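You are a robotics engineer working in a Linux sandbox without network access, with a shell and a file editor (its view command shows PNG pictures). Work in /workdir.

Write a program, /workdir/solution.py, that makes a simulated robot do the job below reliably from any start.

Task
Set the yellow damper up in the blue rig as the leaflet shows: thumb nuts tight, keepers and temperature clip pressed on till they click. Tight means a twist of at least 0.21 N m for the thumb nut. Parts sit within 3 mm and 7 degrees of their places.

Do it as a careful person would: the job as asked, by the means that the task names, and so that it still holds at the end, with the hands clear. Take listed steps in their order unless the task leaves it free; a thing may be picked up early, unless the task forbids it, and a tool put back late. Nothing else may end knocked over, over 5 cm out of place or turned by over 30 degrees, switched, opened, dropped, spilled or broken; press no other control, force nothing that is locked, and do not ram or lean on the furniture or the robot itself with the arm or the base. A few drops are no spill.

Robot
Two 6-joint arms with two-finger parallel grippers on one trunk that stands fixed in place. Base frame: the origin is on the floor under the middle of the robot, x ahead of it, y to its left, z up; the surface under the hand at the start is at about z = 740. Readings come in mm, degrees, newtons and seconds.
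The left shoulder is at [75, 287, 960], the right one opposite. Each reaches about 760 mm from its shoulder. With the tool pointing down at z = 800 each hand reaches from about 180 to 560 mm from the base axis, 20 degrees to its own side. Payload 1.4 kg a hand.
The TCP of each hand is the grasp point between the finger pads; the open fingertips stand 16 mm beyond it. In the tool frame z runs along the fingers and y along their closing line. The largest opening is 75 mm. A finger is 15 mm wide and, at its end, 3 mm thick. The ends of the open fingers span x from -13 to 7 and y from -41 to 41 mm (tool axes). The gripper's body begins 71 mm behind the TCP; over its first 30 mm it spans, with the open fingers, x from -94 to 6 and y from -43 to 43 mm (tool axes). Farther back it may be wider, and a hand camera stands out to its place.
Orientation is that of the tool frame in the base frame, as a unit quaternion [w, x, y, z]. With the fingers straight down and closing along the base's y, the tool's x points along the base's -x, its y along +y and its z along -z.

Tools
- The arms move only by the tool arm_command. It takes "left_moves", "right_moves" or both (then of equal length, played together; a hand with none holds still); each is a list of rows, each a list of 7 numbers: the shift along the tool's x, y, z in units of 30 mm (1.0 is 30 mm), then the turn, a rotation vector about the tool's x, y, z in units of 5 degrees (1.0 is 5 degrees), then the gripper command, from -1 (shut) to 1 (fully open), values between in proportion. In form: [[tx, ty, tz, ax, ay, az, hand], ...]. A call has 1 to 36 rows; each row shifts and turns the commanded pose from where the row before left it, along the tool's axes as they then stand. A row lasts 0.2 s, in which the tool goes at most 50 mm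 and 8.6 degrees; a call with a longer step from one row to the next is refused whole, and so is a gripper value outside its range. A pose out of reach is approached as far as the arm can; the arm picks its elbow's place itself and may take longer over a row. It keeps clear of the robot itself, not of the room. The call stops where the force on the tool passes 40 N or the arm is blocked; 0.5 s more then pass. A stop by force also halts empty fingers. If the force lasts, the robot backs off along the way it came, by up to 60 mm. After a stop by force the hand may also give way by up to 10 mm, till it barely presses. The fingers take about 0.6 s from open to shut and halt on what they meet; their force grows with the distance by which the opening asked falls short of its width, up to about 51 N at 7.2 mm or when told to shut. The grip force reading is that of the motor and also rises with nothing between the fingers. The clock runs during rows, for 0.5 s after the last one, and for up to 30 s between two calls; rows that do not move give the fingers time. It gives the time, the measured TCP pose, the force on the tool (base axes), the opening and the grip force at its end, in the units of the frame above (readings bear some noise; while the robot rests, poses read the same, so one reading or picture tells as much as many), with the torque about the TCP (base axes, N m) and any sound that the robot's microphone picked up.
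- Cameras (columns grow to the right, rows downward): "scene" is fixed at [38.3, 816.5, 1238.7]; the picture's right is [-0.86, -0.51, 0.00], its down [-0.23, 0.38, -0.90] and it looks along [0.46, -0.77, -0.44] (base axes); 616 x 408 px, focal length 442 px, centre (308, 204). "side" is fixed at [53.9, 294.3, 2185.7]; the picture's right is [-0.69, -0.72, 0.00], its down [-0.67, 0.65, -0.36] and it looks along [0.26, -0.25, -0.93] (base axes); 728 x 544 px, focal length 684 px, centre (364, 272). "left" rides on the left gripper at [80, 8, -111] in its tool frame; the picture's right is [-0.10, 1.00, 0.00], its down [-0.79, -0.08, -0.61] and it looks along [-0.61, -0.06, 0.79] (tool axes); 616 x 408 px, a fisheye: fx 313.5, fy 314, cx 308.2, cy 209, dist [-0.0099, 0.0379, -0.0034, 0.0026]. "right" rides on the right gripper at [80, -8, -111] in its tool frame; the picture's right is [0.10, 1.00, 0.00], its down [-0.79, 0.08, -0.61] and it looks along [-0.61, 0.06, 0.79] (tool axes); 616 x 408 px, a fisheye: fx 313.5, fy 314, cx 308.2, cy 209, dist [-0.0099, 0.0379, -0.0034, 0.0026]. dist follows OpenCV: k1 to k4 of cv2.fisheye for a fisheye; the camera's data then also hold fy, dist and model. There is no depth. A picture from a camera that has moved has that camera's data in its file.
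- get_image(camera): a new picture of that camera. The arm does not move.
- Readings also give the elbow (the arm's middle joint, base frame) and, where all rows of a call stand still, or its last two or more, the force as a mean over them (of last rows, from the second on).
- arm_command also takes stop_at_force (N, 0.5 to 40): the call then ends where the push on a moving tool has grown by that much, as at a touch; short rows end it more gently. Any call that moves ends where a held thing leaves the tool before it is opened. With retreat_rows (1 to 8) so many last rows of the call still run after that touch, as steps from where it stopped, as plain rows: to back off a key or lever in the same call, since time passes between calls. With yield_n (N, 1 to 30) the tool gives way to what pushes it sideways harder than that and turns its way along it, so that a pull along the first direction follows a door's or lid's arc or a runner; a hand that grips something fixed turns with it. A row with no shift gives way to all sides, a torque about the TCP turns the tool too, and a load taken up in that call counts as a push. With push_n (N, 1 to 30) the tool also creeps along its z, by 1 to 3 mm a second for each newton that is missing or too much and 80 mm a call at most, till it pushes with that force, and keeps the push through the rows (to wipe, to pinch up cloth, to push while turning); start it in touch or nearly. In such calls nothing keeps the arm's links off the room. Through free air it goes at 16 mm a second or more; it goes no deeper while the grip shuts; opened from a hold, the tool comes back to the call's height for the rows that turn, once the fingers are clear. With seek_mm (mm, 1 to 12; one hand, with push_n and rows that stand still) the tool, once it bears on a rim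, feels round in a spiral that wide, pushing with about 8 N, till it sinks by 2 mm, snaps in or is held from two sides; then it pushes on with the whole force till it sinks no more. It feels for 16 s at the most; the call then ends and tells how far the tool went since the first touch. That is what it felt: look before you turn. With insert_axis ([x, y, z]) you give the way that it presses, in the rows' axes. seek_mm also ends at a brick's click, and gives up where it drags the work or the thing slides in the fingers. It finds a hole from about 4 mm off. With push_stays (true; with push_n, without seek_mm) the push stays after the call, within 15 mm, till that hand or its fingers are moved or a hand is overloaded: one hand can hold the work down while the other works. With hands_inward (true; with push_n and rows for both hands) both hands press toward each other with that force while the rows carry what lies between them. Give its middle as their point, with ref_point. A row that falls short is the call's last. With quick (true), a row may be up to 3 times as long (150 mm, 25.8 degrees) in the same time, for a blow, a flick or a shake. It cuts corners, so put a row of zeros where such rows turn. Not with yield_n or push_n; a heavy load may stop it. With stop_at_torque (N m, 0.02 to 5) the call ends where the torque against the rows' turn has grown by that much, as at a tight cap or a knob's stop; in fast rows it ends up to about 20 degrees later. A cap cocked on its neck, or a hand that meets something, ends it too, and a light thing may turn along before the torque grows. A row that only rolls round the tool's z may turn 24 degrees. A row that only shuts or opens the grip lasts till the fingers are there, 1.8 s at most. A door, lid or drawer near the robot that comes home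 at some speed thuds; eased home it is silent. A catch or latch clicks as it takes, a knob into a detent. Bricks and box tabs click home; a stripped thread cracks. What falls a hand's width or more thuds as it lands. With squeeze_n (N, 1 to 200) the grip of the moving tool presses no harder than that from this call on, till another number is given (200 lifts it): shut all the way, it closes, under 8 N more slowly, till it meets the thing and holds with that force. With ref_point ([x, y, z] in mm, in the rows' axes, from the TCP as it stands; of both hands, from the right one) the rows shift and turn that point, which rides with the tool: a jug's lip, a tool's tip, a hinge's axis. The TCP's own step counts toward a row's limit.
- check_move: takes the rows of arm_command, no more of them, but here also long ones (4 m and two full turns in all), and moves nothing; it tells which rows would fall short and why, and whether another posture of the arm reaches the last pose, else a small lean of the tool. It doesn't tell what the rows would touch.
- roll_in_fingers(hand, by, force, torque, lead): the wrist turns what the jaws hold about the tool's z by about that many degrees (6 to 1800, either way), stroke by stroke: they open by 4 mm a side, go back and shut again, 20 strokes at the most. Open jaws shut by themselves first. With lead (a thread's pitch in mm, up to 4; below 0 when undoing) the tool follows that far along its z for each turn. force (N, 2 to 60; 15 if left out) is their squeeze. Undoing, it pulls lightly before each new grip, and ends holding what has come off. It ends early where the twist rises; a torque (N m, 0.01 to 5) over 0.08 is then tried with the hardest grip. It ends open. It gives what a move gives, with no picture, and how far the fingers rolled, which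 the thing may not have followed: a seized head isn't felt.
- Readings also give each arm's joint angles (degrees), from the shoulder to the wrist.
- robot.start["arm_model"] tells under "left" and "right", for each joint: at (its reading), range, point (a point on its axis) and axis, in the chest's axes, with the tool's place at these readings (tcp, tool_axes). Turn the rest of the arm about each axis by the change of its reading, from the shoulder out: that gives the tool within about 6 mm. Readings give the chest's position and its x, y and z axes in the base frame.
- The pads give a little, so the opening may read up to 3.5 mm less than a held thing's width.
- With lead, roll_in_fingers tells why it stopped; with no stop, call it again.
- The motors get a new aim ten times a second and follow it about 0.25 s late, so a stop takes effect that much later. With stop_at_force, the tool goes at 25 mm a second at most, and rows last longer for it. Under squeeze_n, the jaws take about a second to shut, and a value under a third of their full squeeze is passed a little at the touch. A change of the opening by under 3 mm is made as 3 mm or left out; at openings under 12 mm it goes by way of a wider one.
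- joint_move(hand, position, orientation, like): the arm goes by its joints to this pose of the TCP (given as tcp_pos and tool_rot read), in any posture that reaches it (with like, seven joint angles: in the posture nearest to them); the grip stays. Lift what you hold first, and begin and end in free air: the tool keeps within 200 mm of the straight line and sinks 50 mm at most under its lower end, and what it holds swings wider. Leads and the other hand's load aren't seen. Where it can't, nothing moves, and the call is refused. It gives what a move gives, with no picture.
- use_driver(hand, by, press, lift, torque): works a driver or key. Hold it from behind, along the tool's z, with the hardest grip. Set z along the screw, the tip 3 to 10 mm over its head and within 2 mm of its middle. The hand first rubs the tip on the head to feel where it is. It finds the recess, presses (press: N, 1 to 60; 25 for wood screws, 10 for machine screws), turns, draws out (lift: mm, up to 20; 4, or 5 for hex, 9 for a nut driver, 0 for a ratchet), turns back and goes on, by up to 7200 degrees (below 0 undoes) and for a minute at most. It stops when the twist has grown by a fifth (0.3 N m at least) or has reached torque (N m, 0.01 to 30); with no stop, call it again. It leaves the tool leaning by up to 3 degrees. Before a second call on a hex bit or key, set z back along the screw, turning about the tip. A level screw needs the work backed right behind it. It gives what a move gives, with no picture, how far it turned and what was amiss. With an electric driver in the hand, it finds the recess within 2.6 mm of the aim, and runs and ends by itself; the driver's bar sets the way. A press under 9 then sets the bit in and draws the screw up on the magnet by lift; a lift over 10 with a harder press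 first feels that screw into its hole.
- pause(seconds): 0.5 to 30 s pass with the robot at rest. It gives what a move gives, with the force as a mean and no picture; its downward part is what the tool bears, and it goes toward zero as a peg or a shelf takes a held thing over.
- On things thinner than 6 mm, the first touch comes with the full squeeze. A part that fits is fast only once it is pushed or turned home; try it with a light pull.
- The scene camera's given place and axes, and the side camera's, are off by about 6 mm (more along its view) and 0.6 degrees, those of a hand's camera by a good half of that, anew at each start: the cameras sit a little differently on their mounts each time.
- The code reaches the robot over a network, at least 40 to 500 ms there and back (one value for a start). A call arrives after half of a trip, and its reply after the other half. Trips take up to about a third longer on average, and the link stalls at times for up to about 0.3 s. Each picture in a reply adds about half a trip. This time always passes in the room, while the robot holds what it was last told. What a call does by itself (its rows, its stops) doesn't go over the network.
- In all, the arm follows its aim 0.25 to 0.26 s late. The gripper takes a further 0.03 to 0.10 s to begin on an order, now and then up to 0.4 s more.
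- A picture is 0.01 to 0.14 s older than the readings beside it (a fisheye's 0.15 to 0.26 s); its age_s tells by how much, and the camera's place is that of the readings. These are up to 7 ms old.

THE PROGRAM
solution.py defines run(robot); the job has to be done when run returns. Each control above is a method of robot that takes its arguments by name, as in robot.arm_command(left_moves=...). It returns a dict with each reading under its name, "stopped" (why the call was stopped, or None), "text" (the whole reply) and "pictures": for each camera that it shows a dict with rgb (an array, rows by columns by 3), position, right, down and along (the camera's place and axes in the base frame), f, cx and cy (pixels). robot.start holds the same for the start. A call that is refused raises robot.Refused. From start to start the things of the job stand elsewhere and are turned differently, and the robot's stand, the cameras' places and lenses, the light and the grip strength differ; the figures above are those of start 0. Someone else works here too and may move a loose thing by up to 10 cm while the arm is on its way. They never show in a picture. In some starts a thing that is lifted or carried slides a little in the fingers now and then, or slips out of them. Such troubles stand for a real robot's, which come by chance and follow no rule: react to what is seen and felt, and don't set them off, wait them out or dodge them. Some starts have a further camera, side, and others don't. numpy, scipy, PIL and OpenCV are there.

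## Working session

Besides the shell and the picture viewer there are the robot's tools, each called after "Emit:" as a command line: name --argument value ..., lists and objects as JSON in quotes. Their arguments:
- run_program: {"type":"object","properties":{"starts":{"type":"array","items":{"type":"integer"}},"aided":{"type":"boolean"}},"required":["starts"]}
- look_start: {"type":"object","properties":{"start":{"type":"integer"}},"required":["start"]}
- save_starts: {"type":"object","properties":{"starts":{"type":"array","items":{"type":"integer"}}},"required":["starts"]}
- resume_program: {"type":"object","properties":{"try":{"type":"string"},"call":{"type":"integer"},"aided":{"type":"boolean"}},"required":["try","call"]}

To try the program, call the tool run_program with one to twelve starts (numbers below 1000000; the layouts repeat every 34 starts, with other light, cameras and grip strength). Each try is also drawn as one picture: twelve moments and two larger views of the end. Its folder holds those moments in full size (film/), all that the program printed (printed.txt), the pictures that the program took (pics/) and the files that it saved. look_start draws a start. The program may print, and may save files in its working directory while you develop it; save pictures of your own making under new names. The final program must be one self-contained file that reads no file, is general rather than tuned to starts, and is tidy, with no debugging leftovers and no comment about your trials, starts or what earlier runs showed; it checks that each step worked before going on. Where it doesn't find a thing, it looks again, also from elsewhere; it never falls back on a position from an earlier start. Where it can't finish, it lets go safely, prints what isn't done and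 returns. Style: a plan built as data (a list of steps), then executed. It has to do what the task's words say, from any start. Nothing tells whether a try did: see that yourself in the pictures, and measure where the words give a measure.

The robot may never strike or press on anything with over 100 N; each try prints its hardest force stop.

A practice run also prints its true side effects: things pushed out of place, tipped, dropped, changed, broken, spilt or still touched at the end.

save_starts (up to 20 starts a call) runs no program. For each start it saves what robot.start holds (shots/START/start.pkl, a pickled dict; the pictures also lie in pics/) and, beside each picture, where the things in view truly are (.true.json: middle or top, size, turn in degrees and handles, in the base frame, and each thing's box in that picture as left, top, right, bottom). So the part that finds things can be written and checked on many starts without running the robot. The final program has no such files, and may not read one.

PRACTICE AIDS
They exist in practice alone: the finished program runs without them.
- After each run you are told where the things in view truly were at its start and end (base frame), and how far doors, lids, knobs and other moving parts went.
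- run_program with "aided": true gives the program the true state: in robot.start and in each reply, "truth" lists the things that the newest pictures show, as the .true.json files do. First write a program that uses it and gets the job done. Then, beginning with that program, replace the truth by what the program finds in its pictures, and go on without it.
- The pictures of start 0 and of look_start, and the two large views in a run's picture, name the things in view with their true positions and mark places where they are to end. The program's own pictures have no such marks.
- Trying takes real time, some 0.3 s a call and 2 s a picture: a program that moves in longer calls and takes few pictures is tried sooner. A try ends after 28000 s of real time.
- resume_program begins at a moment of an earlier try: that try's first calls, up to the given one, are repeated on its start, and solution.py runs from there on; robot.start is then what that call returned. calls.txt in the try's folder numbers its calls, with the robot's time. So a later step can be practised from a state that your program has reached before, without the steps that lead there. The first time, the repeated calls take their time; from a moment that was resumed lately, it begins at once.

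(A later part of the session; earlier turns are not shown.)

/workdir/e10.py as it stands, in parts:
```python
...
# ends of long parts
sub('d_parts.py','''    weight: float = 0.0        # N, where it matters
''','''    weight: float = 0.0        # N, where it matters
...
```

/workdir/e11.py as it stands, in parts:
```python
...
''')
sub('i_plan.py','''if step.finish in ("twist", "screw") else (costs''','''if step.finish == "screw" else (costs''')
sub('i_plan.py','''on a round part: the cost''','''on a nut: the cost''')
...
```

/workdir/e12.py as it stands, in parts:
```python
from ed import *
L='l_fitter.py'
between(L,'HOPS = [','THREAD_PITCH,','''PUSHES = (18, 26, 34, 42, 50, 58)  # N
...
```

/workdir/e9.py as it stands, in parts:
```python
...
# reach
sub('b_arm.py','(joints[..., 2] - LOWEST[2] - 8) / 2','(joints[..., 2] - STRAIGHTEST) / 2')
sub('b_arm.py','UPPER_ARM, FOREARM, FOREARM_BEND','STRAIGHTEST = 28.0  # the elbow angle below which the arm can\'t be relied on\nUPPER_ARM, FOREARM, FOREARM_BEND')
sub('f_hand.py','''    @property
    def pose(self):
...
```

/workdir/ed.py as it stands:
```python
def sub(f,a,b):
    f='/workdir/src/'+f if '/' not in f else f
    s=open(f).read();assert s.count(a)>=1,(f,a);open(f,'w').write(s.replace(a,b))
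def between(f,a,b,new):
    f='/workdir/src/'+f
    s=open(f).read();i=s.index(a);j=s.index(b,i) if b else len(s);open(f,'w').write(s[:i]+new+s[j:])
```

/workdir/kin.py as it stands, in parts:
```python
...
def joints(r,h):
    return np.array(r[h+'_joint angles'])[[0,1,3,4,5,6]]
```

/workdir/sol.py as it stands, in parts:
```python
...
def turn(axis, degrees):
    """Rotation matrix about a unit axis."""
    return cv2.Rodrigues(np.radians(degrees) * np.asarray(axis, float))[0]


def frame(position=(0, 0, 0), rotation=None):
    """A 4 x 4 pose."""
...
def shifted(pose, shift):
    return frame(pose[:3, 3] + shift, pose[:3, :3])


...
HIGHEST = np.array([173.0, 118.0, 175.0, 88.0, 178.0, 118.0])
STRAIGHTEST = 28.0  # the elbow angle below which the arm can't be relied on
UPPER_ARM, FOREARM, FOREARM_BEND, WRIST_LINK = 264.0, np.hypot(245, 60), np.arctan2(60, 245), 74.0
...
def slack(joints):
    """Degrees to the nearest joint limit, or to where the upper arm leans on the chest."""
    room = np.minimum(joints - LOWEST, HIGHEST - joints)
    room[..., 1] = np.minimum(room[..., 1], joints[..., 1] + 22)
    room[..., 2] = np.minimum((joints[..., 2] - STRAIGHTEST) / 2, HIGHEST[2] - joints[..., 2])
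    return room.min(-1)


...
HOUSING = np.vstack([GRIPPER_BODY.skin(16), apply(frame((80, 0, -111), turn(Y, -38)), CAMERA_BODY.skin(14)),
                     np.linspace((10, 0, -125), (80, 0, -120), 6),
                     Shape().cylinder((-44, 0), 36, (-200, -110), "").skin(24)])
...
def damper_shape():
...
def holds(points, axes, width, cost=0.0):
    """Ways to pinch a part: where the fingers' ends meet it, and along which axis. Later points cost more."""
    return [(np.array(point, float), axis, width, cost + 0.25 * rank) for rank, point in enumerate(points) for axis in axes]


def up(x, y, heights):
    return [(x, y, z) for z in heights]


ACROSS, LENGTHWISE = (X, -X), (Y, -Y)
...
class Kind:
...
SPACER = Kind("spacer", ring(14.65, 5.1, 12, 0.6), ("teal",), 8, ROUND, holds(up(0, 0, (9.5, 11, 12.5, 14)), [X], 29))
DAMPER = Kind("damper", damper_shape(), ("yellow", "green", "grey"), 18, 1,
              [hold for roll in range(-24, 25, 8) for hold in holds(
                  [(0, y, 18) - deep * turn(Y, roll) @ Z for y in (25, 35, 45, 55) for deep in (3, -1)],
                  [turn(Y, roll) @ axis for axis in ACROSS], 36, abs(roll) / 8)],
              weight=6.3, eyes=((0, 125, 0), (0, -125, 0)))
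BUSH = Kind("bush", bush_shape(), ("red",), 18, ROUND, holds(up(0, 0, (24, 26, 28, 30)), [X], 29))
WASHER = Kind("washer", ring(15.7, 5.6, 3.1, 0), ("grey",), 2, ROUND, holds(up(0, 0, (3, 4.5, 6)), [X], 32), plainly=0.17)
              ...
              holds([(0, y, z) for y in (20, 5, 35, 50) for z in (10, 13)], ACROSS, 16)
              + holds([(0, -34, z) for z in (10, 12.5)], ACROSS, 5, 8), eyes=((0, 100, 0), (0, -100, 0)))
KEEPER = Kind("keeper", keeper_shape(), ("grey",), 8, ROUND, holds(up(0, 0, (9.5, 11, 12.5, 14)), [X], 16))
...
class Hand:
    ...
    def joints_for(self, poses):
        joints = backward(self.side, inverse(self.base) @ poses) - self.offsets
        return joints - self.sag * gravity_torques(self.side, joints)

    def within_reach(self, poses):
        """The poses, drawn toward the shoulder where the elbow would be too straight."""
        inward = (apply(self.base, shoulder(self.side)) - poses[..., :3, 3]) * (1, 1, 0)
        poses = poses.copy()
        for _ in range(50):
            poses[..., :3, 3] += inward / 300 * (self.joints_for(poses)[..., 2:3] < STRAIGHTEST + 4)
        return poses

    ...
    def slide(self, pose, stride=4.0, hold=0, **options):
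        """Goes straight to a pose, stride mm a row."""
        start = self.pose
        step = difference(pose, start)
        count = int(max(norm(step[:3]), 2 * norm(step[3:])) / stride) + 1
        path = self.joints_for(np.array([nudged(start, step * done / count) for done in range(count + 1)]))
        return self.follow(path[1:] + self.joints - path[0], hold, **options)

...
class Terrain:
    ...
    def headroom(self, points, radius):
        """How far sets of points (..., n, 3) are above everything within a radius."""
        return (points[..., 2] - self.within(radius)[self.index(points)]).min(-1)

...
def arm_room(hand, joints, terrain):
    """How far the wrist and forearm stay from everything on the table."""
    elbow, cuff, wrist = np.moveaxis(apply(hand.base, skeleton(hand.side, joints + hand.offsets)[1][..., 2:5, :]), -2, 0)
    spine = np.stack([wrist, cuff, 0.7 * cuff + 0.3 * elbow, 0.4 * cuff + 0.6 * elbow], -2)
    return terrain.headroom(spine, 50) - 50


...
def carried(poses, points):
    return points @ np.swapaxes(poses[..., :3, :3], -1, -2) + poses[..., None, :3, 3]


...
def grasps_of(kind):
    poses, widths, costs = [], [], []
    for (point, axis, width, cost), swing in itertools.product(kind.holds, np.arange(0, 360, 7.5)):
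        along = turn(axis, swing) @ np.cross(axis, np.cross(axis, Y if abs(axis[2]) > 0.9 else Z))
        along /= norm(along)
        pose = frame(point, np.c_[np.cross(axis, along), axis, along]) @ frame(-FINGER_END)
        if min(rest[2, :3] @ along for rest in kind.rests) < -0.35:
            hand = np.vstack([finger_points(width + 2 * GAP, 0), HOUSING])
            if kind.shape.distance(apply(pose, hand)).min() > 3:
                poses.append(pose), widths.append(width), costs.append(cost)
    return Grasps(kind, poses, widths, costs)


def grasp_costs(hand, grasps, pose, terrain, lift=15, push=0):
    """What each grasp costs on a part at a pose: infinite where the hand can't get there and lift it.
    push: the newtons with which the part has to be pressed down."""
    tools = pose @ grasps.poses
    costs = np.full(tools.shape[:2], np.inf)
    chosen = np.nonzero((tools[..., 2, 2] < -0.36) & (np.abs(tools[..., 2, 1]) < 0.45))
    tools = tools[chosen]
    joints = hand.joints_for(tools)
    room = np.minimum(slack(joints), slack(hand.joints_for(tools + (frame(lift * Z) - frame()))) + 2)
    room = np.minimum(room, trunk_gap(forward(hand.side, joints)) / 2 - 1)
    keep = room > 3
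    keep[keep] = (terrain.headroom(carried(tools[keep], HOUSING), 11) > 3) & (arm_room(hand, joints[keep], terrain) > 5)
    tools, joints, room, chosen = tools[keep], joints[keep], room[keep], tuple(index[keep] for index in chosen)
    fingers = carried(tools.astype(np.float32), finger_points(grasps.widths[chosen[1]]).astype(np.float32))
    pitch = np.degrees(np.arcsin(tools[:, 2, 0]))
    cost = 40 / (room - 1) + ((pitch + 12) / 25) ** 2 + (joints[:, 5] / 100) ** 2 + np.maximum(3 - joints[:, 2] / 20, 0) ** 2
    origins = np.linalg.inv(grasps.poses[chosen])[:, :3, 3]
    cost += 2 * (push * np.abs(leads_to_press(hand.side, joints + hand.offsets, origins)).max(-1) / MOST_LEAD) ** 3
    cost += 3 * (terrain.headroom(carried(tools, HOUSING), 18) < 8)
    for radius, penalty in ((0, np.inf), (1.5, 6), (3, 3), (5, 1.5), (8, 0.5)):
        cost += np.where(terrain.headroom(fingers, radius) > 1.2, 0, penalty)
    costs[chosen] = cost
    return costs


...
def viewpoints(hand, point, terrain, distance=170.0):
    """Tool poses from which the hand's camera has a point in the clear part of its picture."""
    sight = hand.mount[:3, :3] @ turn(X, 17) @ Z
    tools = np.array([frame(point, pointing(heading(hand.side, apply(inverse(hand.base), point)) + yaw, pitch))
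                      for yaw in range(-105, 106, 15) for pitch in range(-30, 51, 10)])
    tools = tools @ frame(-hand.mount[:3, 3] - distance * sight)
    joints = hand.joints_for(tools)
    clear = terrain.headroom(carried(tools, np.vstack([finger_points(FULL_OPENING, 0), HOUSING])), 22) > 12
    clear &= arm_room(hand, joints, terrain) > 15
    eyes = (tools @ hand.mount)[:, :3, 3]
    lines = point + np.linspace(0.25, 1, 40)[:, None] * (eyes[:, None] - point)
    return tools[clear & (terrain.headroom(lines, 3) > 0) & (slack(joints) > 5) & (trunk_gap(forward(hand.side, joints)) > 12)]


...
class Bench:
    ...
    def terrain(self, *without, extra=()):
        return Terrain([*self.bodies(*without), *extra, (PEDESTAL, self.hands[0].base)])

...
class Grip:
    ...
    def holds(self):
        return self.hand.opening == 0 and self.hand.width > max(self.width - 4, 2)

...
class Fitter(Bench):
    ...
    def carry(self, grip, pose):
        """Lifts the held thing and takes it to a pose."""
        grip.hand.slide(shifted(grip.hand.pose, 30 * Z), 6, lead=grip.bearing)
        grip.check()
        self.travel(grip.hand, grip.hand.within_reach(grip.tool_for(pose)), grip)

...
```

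View /workdir/v/a.png

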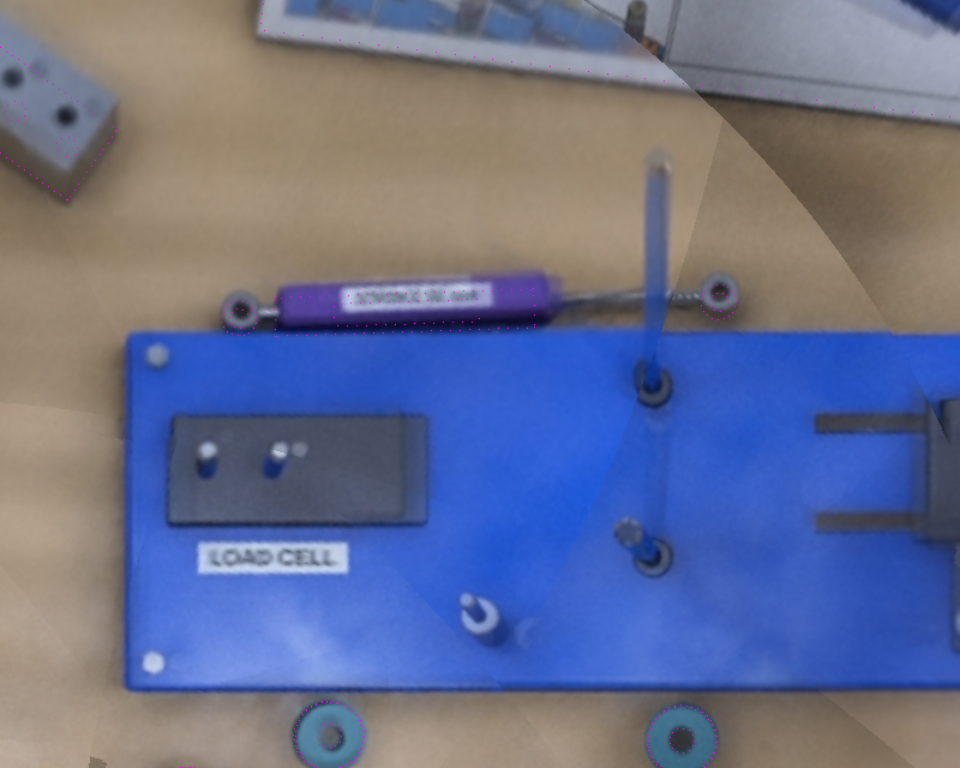

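```bash
cd /workdir; cat > e13.py <<'E'
from ed import *
sub('b_arm.py','STRAIGHTEST = 28.0  # the elbow angle below which the arm can\'t be relied on','BENT = 32.0  # the elbow angle below which the arm is hard to steer')
sub('b_arm.py','(joints[..., 2] - STRAIGHTEST) / 2','(joints[..., 2] - 18) / 2')
sub('f_hand.py','< STRAIGHTEST + 4)','< BENT)')
P='i_plan.py'
sub(P,'np.arange(0, 360, 7.5)','np.arange(0, 360, 5)')
sub(P,'(terrain.headroom(carried(tools[keep], HOUSING), 11) > 3)','(terrain.headroom(carried(tools[keep], HOUSING), 6) > 3)')
sub(P,'''slack(hand.joints_for(tools + (frame(lift * Z) - frame()))) + 2)''','''slack(hand.joints_for(tools + (frame(lift * Z) - frame()))) + 3)''')
sub(P,'np.maximum(3 - joints[:, 2] / 20, 0) ** 2','np.maximum(12.5 - joints[:, 2] / 4, 0) ** 2')
sub(P,'''    cost += 3 * (terrain.headroom(carried(tools, HOUSING), 18) < 8)
''','''    housings = carried(tools, HOUSING)
    cost += 20 * (terrain.headroom(housings, 11) < 3) + 3 * (terrain.headroom(housings, 18) < 8)
''')
sub(P,'''    clear &= arm_room(hand, joints, terrain) > 15
''','''    clear &= (arm_room(hand, joints, terrain) > 15) & (joints[:, 2] > BENT + 6)
''')
between('d_parts.py','DAMPER = Kind(','BUSH = Kind(','''DAMPER = Kind("damper", damper_shape(), ("yellow", "green", "grey"), 18, 1,
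              round_holds((25, 35, 45, 55), 18, (-3, 1), 36), weight=6.3, eyes=((0, 125, 0), (0, -125, 0)))
''')
sub('d_parts.py','''              + holds([(0, -34, z) for z in (10, 12.5)], ACROSS, 5, 8), eyes''','''              + round_holds((-42, -52), 8, (2.5, 4.5), 5, 10), eyes''')
sub('d_parts.py','''def up(x, y, heights):''','''def round_holds(ys, z, rises, width, cost=0.0):
    """Ways to pinch a round bar that lies along y at a height z, also with the hand rolled about it."""
    return [hold for roll in range(-24, 25, 8) for hold in holds(
        [(0, y, z) + rise * turn(Y, roll) @ Z for y in ys for rise in rises],
        [turn(Y, roll) @ axis for axis in ACROSS], width, cost + abs(roll) / 8)]


def up(x, y, heights):''')
sub('l_fitter.py','''        grip.hand.slide(shifted(grip.hand.pose, 30 * Z), 6, lead=grip.bearing)''','''        grip.hand.slide(grip.hand.within_reach(shifted(grip.hand.pose, 30 * Z)), 6, lead=grip.bearing)''')
E
python e13.py; ./build.sh; grep -n STRAIGHTEST sol.py
(python pl.py '038_*' '040_start[12]*' > /tmp/pl1.txt 2>&1 &) ; timeout 570 python pl.py '039_*' '040_start3*' > /tmp/pl2.txt 2>&1; cat /tmp/pl1.txt /tmp/pl2.txt
```

```text
0 [515.  -22.2] 14:l46>l29>l8 15:r18 41s
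1 [415.  177.8] 4:l44>l14 12:l17 14:l47>l29>l7 31s
2 [565.   77.8] 0:l24>l4 [weight(88,-176)>r36(-180,-140)] 14:l33>l10 33s
3 [465.  177.8] 0:l21>l3 4:l29>l6 14:l47>l28>l5 39s
4 [465.   77.8] 1:r20>l4 4:l28>l4 14:l28>l5 35s
5 [515.  -22.2] 14:l36>l8 24s
6 [565.  127.8] 0:l26>l5 14:l36>l11 15:r22>l3 37s
7 [465.   77.8] 3:l21 12:l20 14:l28>l5 32s
8 [515.  127.8] 1:r22>r5 14:l43>l28>l6 43s
9 [465.   27.8] 14:l42>l27>l5 40s
10 [465.  -22.2] 11:l21 14:l47>r29>l6 39s
11 [465.   27.8] 1:r21>r3 14:l28>l5 37s
12 [615.   77.8] [spacer(124,230)>l77(-200,-60)] 1:r16 14:l57>l39>l17 16:r19 17:r19>l5 45s
19 [515.  127.8] 0:l16 [sensor(70,100)>l54(-240,-60)] 14:l35>l6 15:r20>l2 37s
22 [515.   77.8] [bush(108,-3)>l21(-19,320)] 11:l20>r6 12:l17 14:l36>l6 28s
13 [515.   27.8] 12:l16 14:l32>l7 35s
14 [515.   27.8] 14:l29>l7 27s
15 [615.   77.8] [keeper(101,142)>l60(-240,-60)] 0:l26>l6 1:r29>r7 11:r35>l12 14:l42>l19 15:r15 16:l15 17:r22>l5 40s
16 [465.   27.8] 12:l15 14:l43>l27>l5 29s
17 [465.   77.8] 10:r21 14:l27>l5 31s
18 [515.   77.8] 1:r23>r4 [keeper(91,-29)>l25(-160,-80)] 14:l46>l28>l6 43s
20 [415.   77.8] 4:r33>r6 10:r15 13:MISSING 14:l28>l5 17:r15 26s
21 [465.  127.8] 0:l21>l3 4:r53>l7 13:r21 14:l35>l5 39s
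23 [465.  127.8] 14:l31>l5 34s
25 [565.   77.8] 0:l22>l4 13:NONE(93,-130) 14:l48>l31>l9 41s
26 [465.  127.8] 14:l47>l27>l5 36s
27 [465.   77.8] 14:l43>l27>l5 35s
30 [465.  127.8] 1:r26>r3 14:l46>l27>l5 43s
31 [465.  127.8] 9:l17 14:l30>l6 31s
32 [515.   77.8] 11:l15 14:l47>l29>l7 16:r52 36s
33 [515.  177.8] 14:l32>l7 15:r18>l2 16:r18 17:r17>l2 36s
```

```bash
cd /workdir; ls; wc -l src/*; cat /tmp/pl1.txt | tail -30
```

```text
__pycache__
ba.py
ba2.py
bm.py
build.sh
c1.py
c1x.py
c2.py
c3.py
c4.py
c5.py
col.py
cr.py
crop.py
ct.py
cu.py
cz.py
cz2.py
d1.py
d2.py
d3.py
d4.py
dev.py
dv.py
e.py
e1.py
e10.py
e11.py
e12.py
e13.py
e9.py
ed.py
ex.py
f1.py
g1.py
g2.py
g3.py
g4.py
g5.py
g6.py
g7.py
h1.py
hc.py
hr.py
id1.py
id2.py
k0.py
k1.py
kin.py
kp.py
l1.py
lib_cam.py
lp.py
m1.py
m2.py
mv.py
o1.py
off.py
opt_look.py
p1.py
p2.py
p3.py
p4.py
p5.py
p6.py
pics
pl.py
plot.py
r1.py
r2.py
r3.py
runs
s1.py
s2.py
s3.py
sh.py
shots
sol.py
solution.py
src
src_bak1
src_bak2
src_bak3
start0
t0.py
t1.py
t2.py
t3.py
t4.py
t5.py
t9.py
t_conf.py
t_held.py
t_los.py
t_none.py
t_w2.py
t_why.py
v
vw.py
    80 src/a_geom.py
   108 src/b_arm.py
   136 src/c_shape.py
    73 src/d_models.py
   156 src/d_parts.py
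   145 src/e_view.py
   222 src/f_hand.py
   123 src/g_calibrate.py
   135 src/h_find.py
   228 src/i_plan.py
    50 src/j_steps.py
   136 src/k_bench.py
   425 src/l_fitter.py
    11 src/m_run.py
  2028 total
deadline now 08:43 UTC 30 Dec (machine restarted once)
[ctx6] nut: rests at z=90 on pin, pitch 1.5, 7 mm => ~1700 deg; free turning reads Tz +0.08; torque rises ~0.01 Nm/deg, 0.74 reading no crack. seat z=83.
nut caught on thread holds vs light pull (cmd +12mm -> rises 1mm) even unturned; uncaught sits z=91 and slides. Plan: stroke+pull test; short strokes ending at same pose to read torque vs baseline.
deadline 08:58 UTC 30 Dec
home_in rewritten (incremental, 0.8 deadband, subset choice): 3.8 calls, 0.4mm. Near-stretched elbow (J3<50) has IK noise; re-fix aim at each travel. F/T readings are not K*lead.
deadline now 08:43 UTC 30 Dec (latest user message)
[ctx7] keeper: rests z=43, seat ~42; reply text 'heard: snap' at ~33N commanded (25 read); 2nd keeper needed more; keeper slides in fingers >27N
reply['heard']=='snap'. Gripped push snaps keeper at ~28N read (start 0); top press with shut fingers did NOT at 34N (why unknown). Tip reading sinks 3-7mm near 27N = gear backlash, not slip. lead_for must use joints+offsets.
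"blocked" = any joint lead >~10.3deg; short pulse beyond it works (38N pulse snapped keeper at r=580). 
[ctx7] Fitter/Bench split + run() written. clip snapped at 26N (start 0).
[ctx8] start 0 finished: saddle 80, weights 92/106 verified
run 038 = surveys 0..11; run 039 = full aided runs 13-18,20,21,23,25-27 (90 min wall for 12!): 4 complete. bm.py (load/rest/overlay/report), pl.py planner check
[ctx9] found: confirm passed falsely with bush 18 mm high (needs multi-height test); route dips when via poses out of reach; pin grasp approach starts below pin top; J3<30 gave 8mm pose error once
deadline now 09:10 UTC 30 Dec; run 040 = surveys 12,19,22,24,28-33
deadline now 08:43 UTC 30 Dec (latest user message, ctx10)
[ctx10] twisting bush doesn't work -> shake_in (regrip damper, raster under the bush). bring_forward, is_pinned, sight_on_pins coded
0 [515.  -22.2] 14:l46>l29>l8 15:r18 41s
1 [415.  177.8] 4:l44>l14 12:l17 14:l47>l29>l7 31s
2 [565.   77.8] 0:l24>l4 [weight(88,-176)>r36(-180,-140)] 14:l33>l10 33s
3 [465.  177.8] 0:l21>l3 4:l29>l6 14:l47>l28>l5 39s
4 [465.   77.8] 1:r20>l4 4:l28>l4 14:l28>l5 35s
5 [515.  -22.2] 14:l36>l8 24s
6 [565.  127.8] 0:l26>l5 14:l36>l11 15:r22>l3 37s
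7 [465.   77.8] 3:l21 12:l20 14:l28>l5 32s
8 [515.  127.8] 1:r22>r5 14:l43>l28>l6 43s
9 [465.   27.8] 14:l42>l27>l5 40s
10 [465.  -22.2] 11:l21 14:l47>r29>l6 39s
11 [465.   27.8] 1:r21>r3 14:l28>l5 37s
12 [615.   77.8] [spacer(124,230)>l77(-200,-60)] 1:r16 14:l57>l39>l17 16:r19 17:r19>l5 45s
19 [515.  127.8] 0:l16 [sensor(70,100)>l54(-240,-60)] 14:l35>l6 15:r20>l2 37s
22 [515.   77.8] [bush(108,-3)>l21(-19,320)] 11:l20>r6 12:l17 14:l36>l6 28s
24 [515.   77.8] [keeper(108,-156)>r34(-120,-20)] 14:l51>l27>l5 39s
```

```bash
cd /workdir; cat src/i_plan.py src/j_steps.py
```

```text
# ---------------------------------------------------------------- planning grasps and routes

FINGER_END = np.array([-1.0, 0.0, 9.5])  # the middle of the fingers' ends
GAP = 5.0                                # between an open finger and its part
FIELD = np.array([[-420, 420], [-760, 760]])
REGRASP_COST = 12.0


@functools.cache
def skin_of(shape, spacing):
    return shape.skin(spacing).astype(np.float32)


class Terrain:
    """How high things stand over each square millimetre of the table."""

    def __init__(self, bodies):
        self.heights = np.zeros(np.ptp(FIELD, axis=1), np.float32)
        for shape, pose in bodies:
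            points = apply(pose, skin_of(shape, 2.5 if shape in (LEAFLET.shape, PEDESTAL) else 0.9))
            np.maximum.at(self.heights, self.index(points), points[:, 2])
        self.grown = {}

    def index(self, points):
        return tuple(np.clip(points[..., axis] - low + 0.5, 0, high - low - 1).astype(np.int32)
                     for axis, (low, high) in enumerate(FIELD))

    def within(self, radius):
        """The greatest height within a radius of each cell."""
        if radius not in self.grown:
            span = np.arange(-int(radius), int(radius) + 1)
            disc = np.hypot(span, span[:, None]) <= radius if radius < 15 else np.ones((len(span),) * 2)
            self.grown[radius] = cv2.dilate(self.heights, disc.astype(np.uint8))
        return self.grown[radius]

    def headroom(self, points, radius):
        """How far sets of points (..., n, 3) are above everything within a radius."""
        return (points[..., 2] - self.within(radius)[self.index(points)]).min(-1)

    def free_spots(self, room, count):
        """Places spread over the near part of the table that have that much room about them."""
        spots = cells([(-240, 60), (-440, 441)], 0.0, 20).reshape(-1, 3)
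        rooms = cv2.distanceTransform((self.heights < 1).astype(np.uint8), cv2.DIST_L2, 5)[self.index(spots)]
        merits, chosen = np.where(rooms > room, np.minimum(rooms, room + 30) - np.abs(spots[:, 1]) / 8, -np.inf), []
        while len(chosen) < count and np.isfinite(merits.max()):
            chosen.append(spots[merits.argmax()])
            merits[norm(spots - chosen[-1]) < 75] = -np.inf
        return chosen


def arm_room(hand, joints, terrain):
    """How far the wrist and forearm stay from everything on the table."""
    elbow, cuff, wrist = np.moveaxis(apply(hand.base, skeleton(hand.side, joints + hand.offsets)[1][..., 2:5, :]), -2, 0)
    spine = np.stack([wrist, cuff, 0.7 * cuff + 0.3 * elbow, 0.4 * cuff + 0.6 * elbow], -2)
    return terrain.headroom(spine, 50) - 50


def finger_points(widths, gap=GAP):
    """Points (..., n, 3) that bound the fingers between shut on these widths and open."""
    half = np.asarray(widths)[..., None, None] / 2 * Y
    finger = np.concatenate([INNER_FACE + half, OUTER_FACE + half + gap * Y], -2)
    return np.concatenate([finger, finger * (1, -1, 1)], -2)


def carried(poses, points):
    return points @ np.swapaxes(poses[..., :3, :3], -1, -2) + poses[..., None, :3, 3]


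class Grasps:
    def __init__(self, kind, poses, widths, costs):
        copies = np.array([flat(0, 0, 0, yaw) for yaw in np.arange(0, 360, 360 / kind.symmetry)])
        self.poses = copies[:, None] @ np.array(poses)  # of the tool in the part's frame: (copies, grasps, 4, 4)
        self.widths, self.costs = np.array(widths), np.array(costs)


@functools.cache
def grasps_of(kind):
    poses, widths, costs = [], [], []
    for (point, axis, width, cost), swing in itertools.product(kind.holds, np.arange(0, 360, 5)):
        along = turn(axis, swing) @ np.cross(axis, np.cross(axis, Y if abs(axis[2]) > 0.9 else Z))
        along /= norm(along)
        pose = frame(point, np.c_[np.cross(axis, along), axis, along]) @ frame(-FINGER_END)
        if min(rest[2, :3] @ along for rest in kind.rests) < -0.35:
            hand = np.vstack([finger_points(width + 2 * GAP, 0), HOUSING])
            if kind.shape.distance(apply(pose, hand)).min() > 3:
                poses.append(pose), widths.append(width), costs.append(cost)
    return Grasps(kind, poses, widths, costs)


def grasp_costs(hand, grasps, pose, terrain, lift=15, push=0):
    """What each grasp costs on a part at a pose: infinite where the hand can't get there and lift it.
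    push: the newtons with which the part has to be pressed down."""
    tools = pose @ grasps.poses
    costs = np.full(tools.shape[:2], np.inf)
    chosen = np.nonzero((tools[..., 2, 2] < -0.36) & (np.abs(tools[..., 2, 1]) < 0.45))
    tools = tools[chosen]
    joints = hand.joints_for(tools)
    room = np.minimum(slack(joints), slack(hand.joints_for(tools + (frame(lift * Z) - frame()))) + 3)
    room = np.minimum(room, trunk_gap(forward(hand.side, joints)) / 2 - 1)
    keep = room > 3
    keep[keep] = (terrain.headroom(carried(tools[keep], HOUSING), 6) > 3) & (arm_room(hand, joints[keep], terrain) > 5)
    tools, joints, room, chosen = tools[keep], joints[keep], room[keep], tuple(index[keep] for index in chosen)
    fingers = carried(tools.astype(np.float32), finger_points(grasps.widths[chosen[1]]).astype(np.float32))
    pitch = np.degrees(np.arcsin(tools[:, 2, 0]))
    cost = 40 / (room - 1) + ((pitch + 12) / 25) ** 2 + (joints[:, 5] / 100) ** 2 + np.maximum(12.5 - joints[:, 2] / 4, 0) ** 2
    origins = np.linalg.inv(grasps.poses[chosen])[:, :3, 3]
    cost += 2 * (push * np.abs(leads_to_press(hand.side, joints + hand.offsets, origins)).max(-1) / MOST_LEAD) ** 3
    housings = carried(tools, HOUSING)
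    cost += 20 * (terrain.headroom(housings, 11) < 3) + 3 * (terrain.headroom(housings, 18) < 8)
    for radius, penalty in ((0, np.inf), (1.5, 6), (3, 3), (5, 1.5), (8, 0.5)):
        cost += np.where(terrain.headroom(fingers, radius) > 1.2, 0, penalty)
    costs[chosen] = cost
    return costs


def strokes(costs):
    """For the costs (..., copies, grasps) on a nut: the cost and the degrees of the best clockwise stroke from each."""
    worst = np.maximum.accumulate([np.roll(costs, count, -2) for count in range(9)])[1:]
    totals = np.moveaxis(worst, 0, -1) + 24 / np.arange(1, 9)
    return totals.min(-1) - 3, (totals.argmin(-1) + 1) * 360 / ROUND


@dataclass
class Transfer:
    hand: Hand
    grasp: np.ndarray   # the tool's pose in the part's frame
    width: float
    target: np.ndarray  # the part's pose when it is let go
    final: bool
    stroke: float       # how far the hand can turn it there
    cost: float


def resting_places(kind, terrain, spots):
    """Poses in which a part can be set down on the table, at these spots or at free ones."""
    skin = skin_of(kind.shape, 4.0)
    spots = [spot * (1, 1, 0) for spot in spots] + terrain.free_spots(min(kind.shape.reach, 25) + 10, 8)
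    for spot, rest in itertools.product(spots, kind.rests):
        for yaw in np.arange(0, 360 / kind.symmetry if rest is UPRIGHT else 360, 15):
            pose = flat(*spot, yaw) @ rest
            points = apply(pose, skin)
            if terrain.within(8)[terrain.index(points)].max() < 1 and points[:, 0].min() > TOP[0, 0] + 15:
                yield pose


def goal_costs(hand, grasps, step, terrain):
    """What each grasp costs where the step ends, and how far it can turn the part there."""
    costs = grasp_costs(hand, grasps, shifted(step.goal, step.drop * Z), terrain,
                        step.entry - step.seat[2] - step.drop + 8, 30 * (step.finish == "click"))
    return strokes(costs) if step.finish == "screw" else (costs, np.zeros_like(costs))


def plan_transfer(hands, thing, step, terrain, shunned=(), aside=False):
    """The first move of the cheapest way to bring a thing to its goal, by way of the table if need be.
    shunned: (hand, tool pose) of grasps that have failed. aside: it has to go to a free place first."""
    grasps = grasps_of(thing.kind)

    def costs_at(pose):
        return np.array([grasp_costs(hand, grasps, pose, terrain) for hand in hands])

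    start = costs_at(thing.pose)
    for hand, tool in shunned:
        alike = np.einsum("sgij,ij->sg", (thing.pose @ grasps.poses)[..., :3, :3], tool[:3, :3]) > 2.9
        start[hands.index(hand)] += 4 * alike
    last_costs, stroke_angles = np.swapaxes([goal_costs(hand, grasps, step, terrain) for hand in hands], 0, 1)
    targets, ends, onward = [step.goal], [last_costs], np.zeros(1)
    if aside or (start.min(1) + last_costs.min(1) + grasps.costs).min() > REGRASP_COST + 6 and not step.carries(thing):
        targets += resting_places(thing.kind, terrain, [] if aside else [thing.pose[:3, 3]])
        ends += map(costs_at, targets[1:])
        best = np.array([end.min(1) for end in ends])
        onward = np.r_[0, np.full(len(targets) - 1, np.inf)]
        for _ in range(3):
            by_grasp = (best + onward[:, None, None]).min(0) + grasps.costs
            onward[1:] = REGRASP_COST + (best[1:] + by_grasp).min((1, 2), initial=np.inf)
    onward[0] = np.inf if aside else 0
    totals = np.array([end.min(1) for end in ends]) + onward[:, None, None] + start.min(1) + grasps.costs
    target, hand, grasp = np.unravel_index(totals.argmin(), totals.shape)
    if not np.isfinite(totals.min()):
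        return None
    copies = [costs[hand, :, grasp].argmin() for costs in (start, ends[target])]
    first, last = grasps.poses[copies, grasp]
    return Transfer(hands[hand], first, grasps.widths[grasp], targets[target] @ last @ inverse(first), target == 0,
                    stroke_angles[hand, copies[1], grasp], totals.min())


def pick_cost(hands, thing, terrain):
    """What the easiest grasp on a thing costs."""
    grasps = grasps_of(thing.kind)
    return min((grasp_costs(hand, grasps, thing.pose, terrain) + grasps.costs).min() for hand in hands)


def approach(thing, transfer):
    """The line along which a hand backs off from a grasp, and how far it has to go to clear the thing."""
    tool = thing.pose @ transfer.grasp
    line = (Z - tool[:3, 2]) / norm(Z - tool[:3, 2])
    fingers = apply(tool, finger_points(transfer.width + 2 * GAP, 0))
    return line, max([14] + [far + 2 for far in range(12, 70, 2) if thing.distance(fingers + far * line).min() < 6])


def route(hand, end, points, terrain):
    """Joint angles that take the hand from where it is to a pose, lifting points (tool frame) over everything."""
    blend = np.r_[np.zeros(4), np.linspace(0, 1, 25), np.ones(4)]
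    start, goal = hand.joints_for(hand.pose), hand.joints_for(end)
    poses = hand.pose_at(start + blend[:, None] * (goal - start))
    ramps = np.clip(np.minimum(np.arange(len(blend)), np.arange(len(blend))[::-1]) / 4, 0, 1)
    for _ in range(3):
        poses[:, 0, 3] += ramps * np.maximum(14 - trunk_gap(forward(hand.side, hand.joints_for(poses))), 0)
    rooms = np.minimum(terrain.headroom(carried(poses, points), 22), arm_room(hand, hand.joints_for(poses), terrain))
    lifts = np.maximum(18 - rooms, 0)
    poses[:, 2, 3] += ramps * np.max(lifts - 400 * np.abs(blend - blend[:, None]), 1)
    path = np.clip(hand.joints_for(hand.within_reach(poses)), LOWEST + 3, HIGHEST - 3)
    return paced(hand.side, [hand.joints, *path[1:-1], goal])


def viewpoints(hand, point, terrain, distance=170.0):
    """Tool poses from which the hand's camera has a point in the clear part of its picture."""
    sight = hand.mount[:3, :3] @ turn(X, 17) @ Z
    tools = np.array([frame(point, pointing(heading(hand.side, apply(inverse(hand.base), point)) + yaw, pitch))
                      for yaw in range(-105, 106, 15) for pitch in range(-30, 51, 10)])
    tools = tools @ frame(-hand.mount[:3, 3] - distance * sight)
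    joints = hand.joints_for(tools)
    clear = terrain.headroom(carried(tools, np.vstack([finger_points(FULL_OPENING, 0), HOUSING])), 22) > 12
    clear &= (arm_room(hand, joints, terrain) > 15) & (joints[:, 2] > BENT + 6)
    eyes = (tools @ hand.mount)[:, :3, 3]
    lines = point + np.linspace(0.25, 1, 40)[:, None] * (eyes[:, None] - point)
    return tools[clear & (terrain.headroom(lines, 3) > 0) & (slack(joints) > 5) & (trunk_gap(forward(hand.side, joints)) > 12)]


# ---------------------------------------------------------------- the plan

@dataclass(frozen=True, eq=False)
class Step:
    label: str
    kind: Kind
    seat: tuple        # where the part's origin ends on the rig
    entry: float       # the origin's height at which the part meets its pins
    bases: tuple = ()  # the parts that carry it, if the rig itself doesn't
    drop: float = 0.0  # how far over its seat it may be let go
    finish: str = "rest"  # or "click", or "screw"
    play: float = 3.0  # how far off its pins' middles it may lie

    @property
    def goal(self):
        return flat(*self.seat)

    def carries(self, thing, depth=-1):
        """Whether a thing is on this step's pins, by that depth at the least."""
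        if thing.kind is not self.kind or tilt_of(thing.pose) > 12:
            return False
        off = thing.eyes - apply(self.goal, self.kind.eyes)
        return norm(off[:, :2]).max() < 8 and -4 < off[:, 2].min() and off[:, 2].max() < self.entry - self.seat[2] - depth


PINS = ((LOAD_CELL, (0, 147)), (CROSSHEAD, (0, -103)))
STUDS = (("left", (-66, 92)), ("right", (-66, -108)))
STEPS = [
    Step("load cell on its pad", LOAD_CELL, (0, 147, 20), 42),
    Step("crosshead on the carriage", CROSSHEAD, (0, -103, 20), 42),
    *(Step(f"spacer on the {base.name} pin", SPACER, (*pin, 40), 91, (base,), 2) for base, pin in PINS),
    Step("damper on both pins", DAMPER, (0, 22, 44), 83, (LOAD_CELL, CROSSHEAD), play=6.5),
    *(Step(f"bush in the eye on the {base.name} pin", BUSH, (*pin, 52.8), 91, (base,), 6) for base, pin in PINS),
    *(Step(f"washer on the {base.name} pin", WASHER, (*pin, 80), 91, (base,), 3) for base, pin in PINS),
    *(Step(f"thumb nut tight on the {base.name} pin", NUT, (*pin, 83), 91, (base,), 0, "screw") for base, pin in PINS),
    Step("sensor on its studs", SENSOR, (-66, -8, 30), 45.5),
    *(Step(f"keeper on the {name} stud", KEEPER, (*stud, 42), 50.5, (), 0, "click") for name, stud in STUDS),
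    Step("temperature clip on the green band", CLIP, (0, 87, 54), 72, (DAMPER,), 0, "click"),
    Step("saddle on its posts", SADDLE, (0, 27, 80), 101.5),
    Step("first weight on the saddle", WEIGHT, (0, 27, 92), 125, (SADDLE,)),
    Step("second weight on the saddle", WEIGHT, (0, 27, 106), 125, (SADDLE,)),
]
TO_FIND = [LEAFLET, DAMPER, STAND, SENSOR, SADDLE, LOAD_CELL, CROSSHEAD, WEIGHT, WEIGHT, CLIP,
           NUT, NUT, SPACER, SPACER, BUSH, BUSH, KEEPER, KEEPER, WASHER, WASHER]


def step_for(kind):
    return next(step for step in STEPS if step.kind is kind)
```

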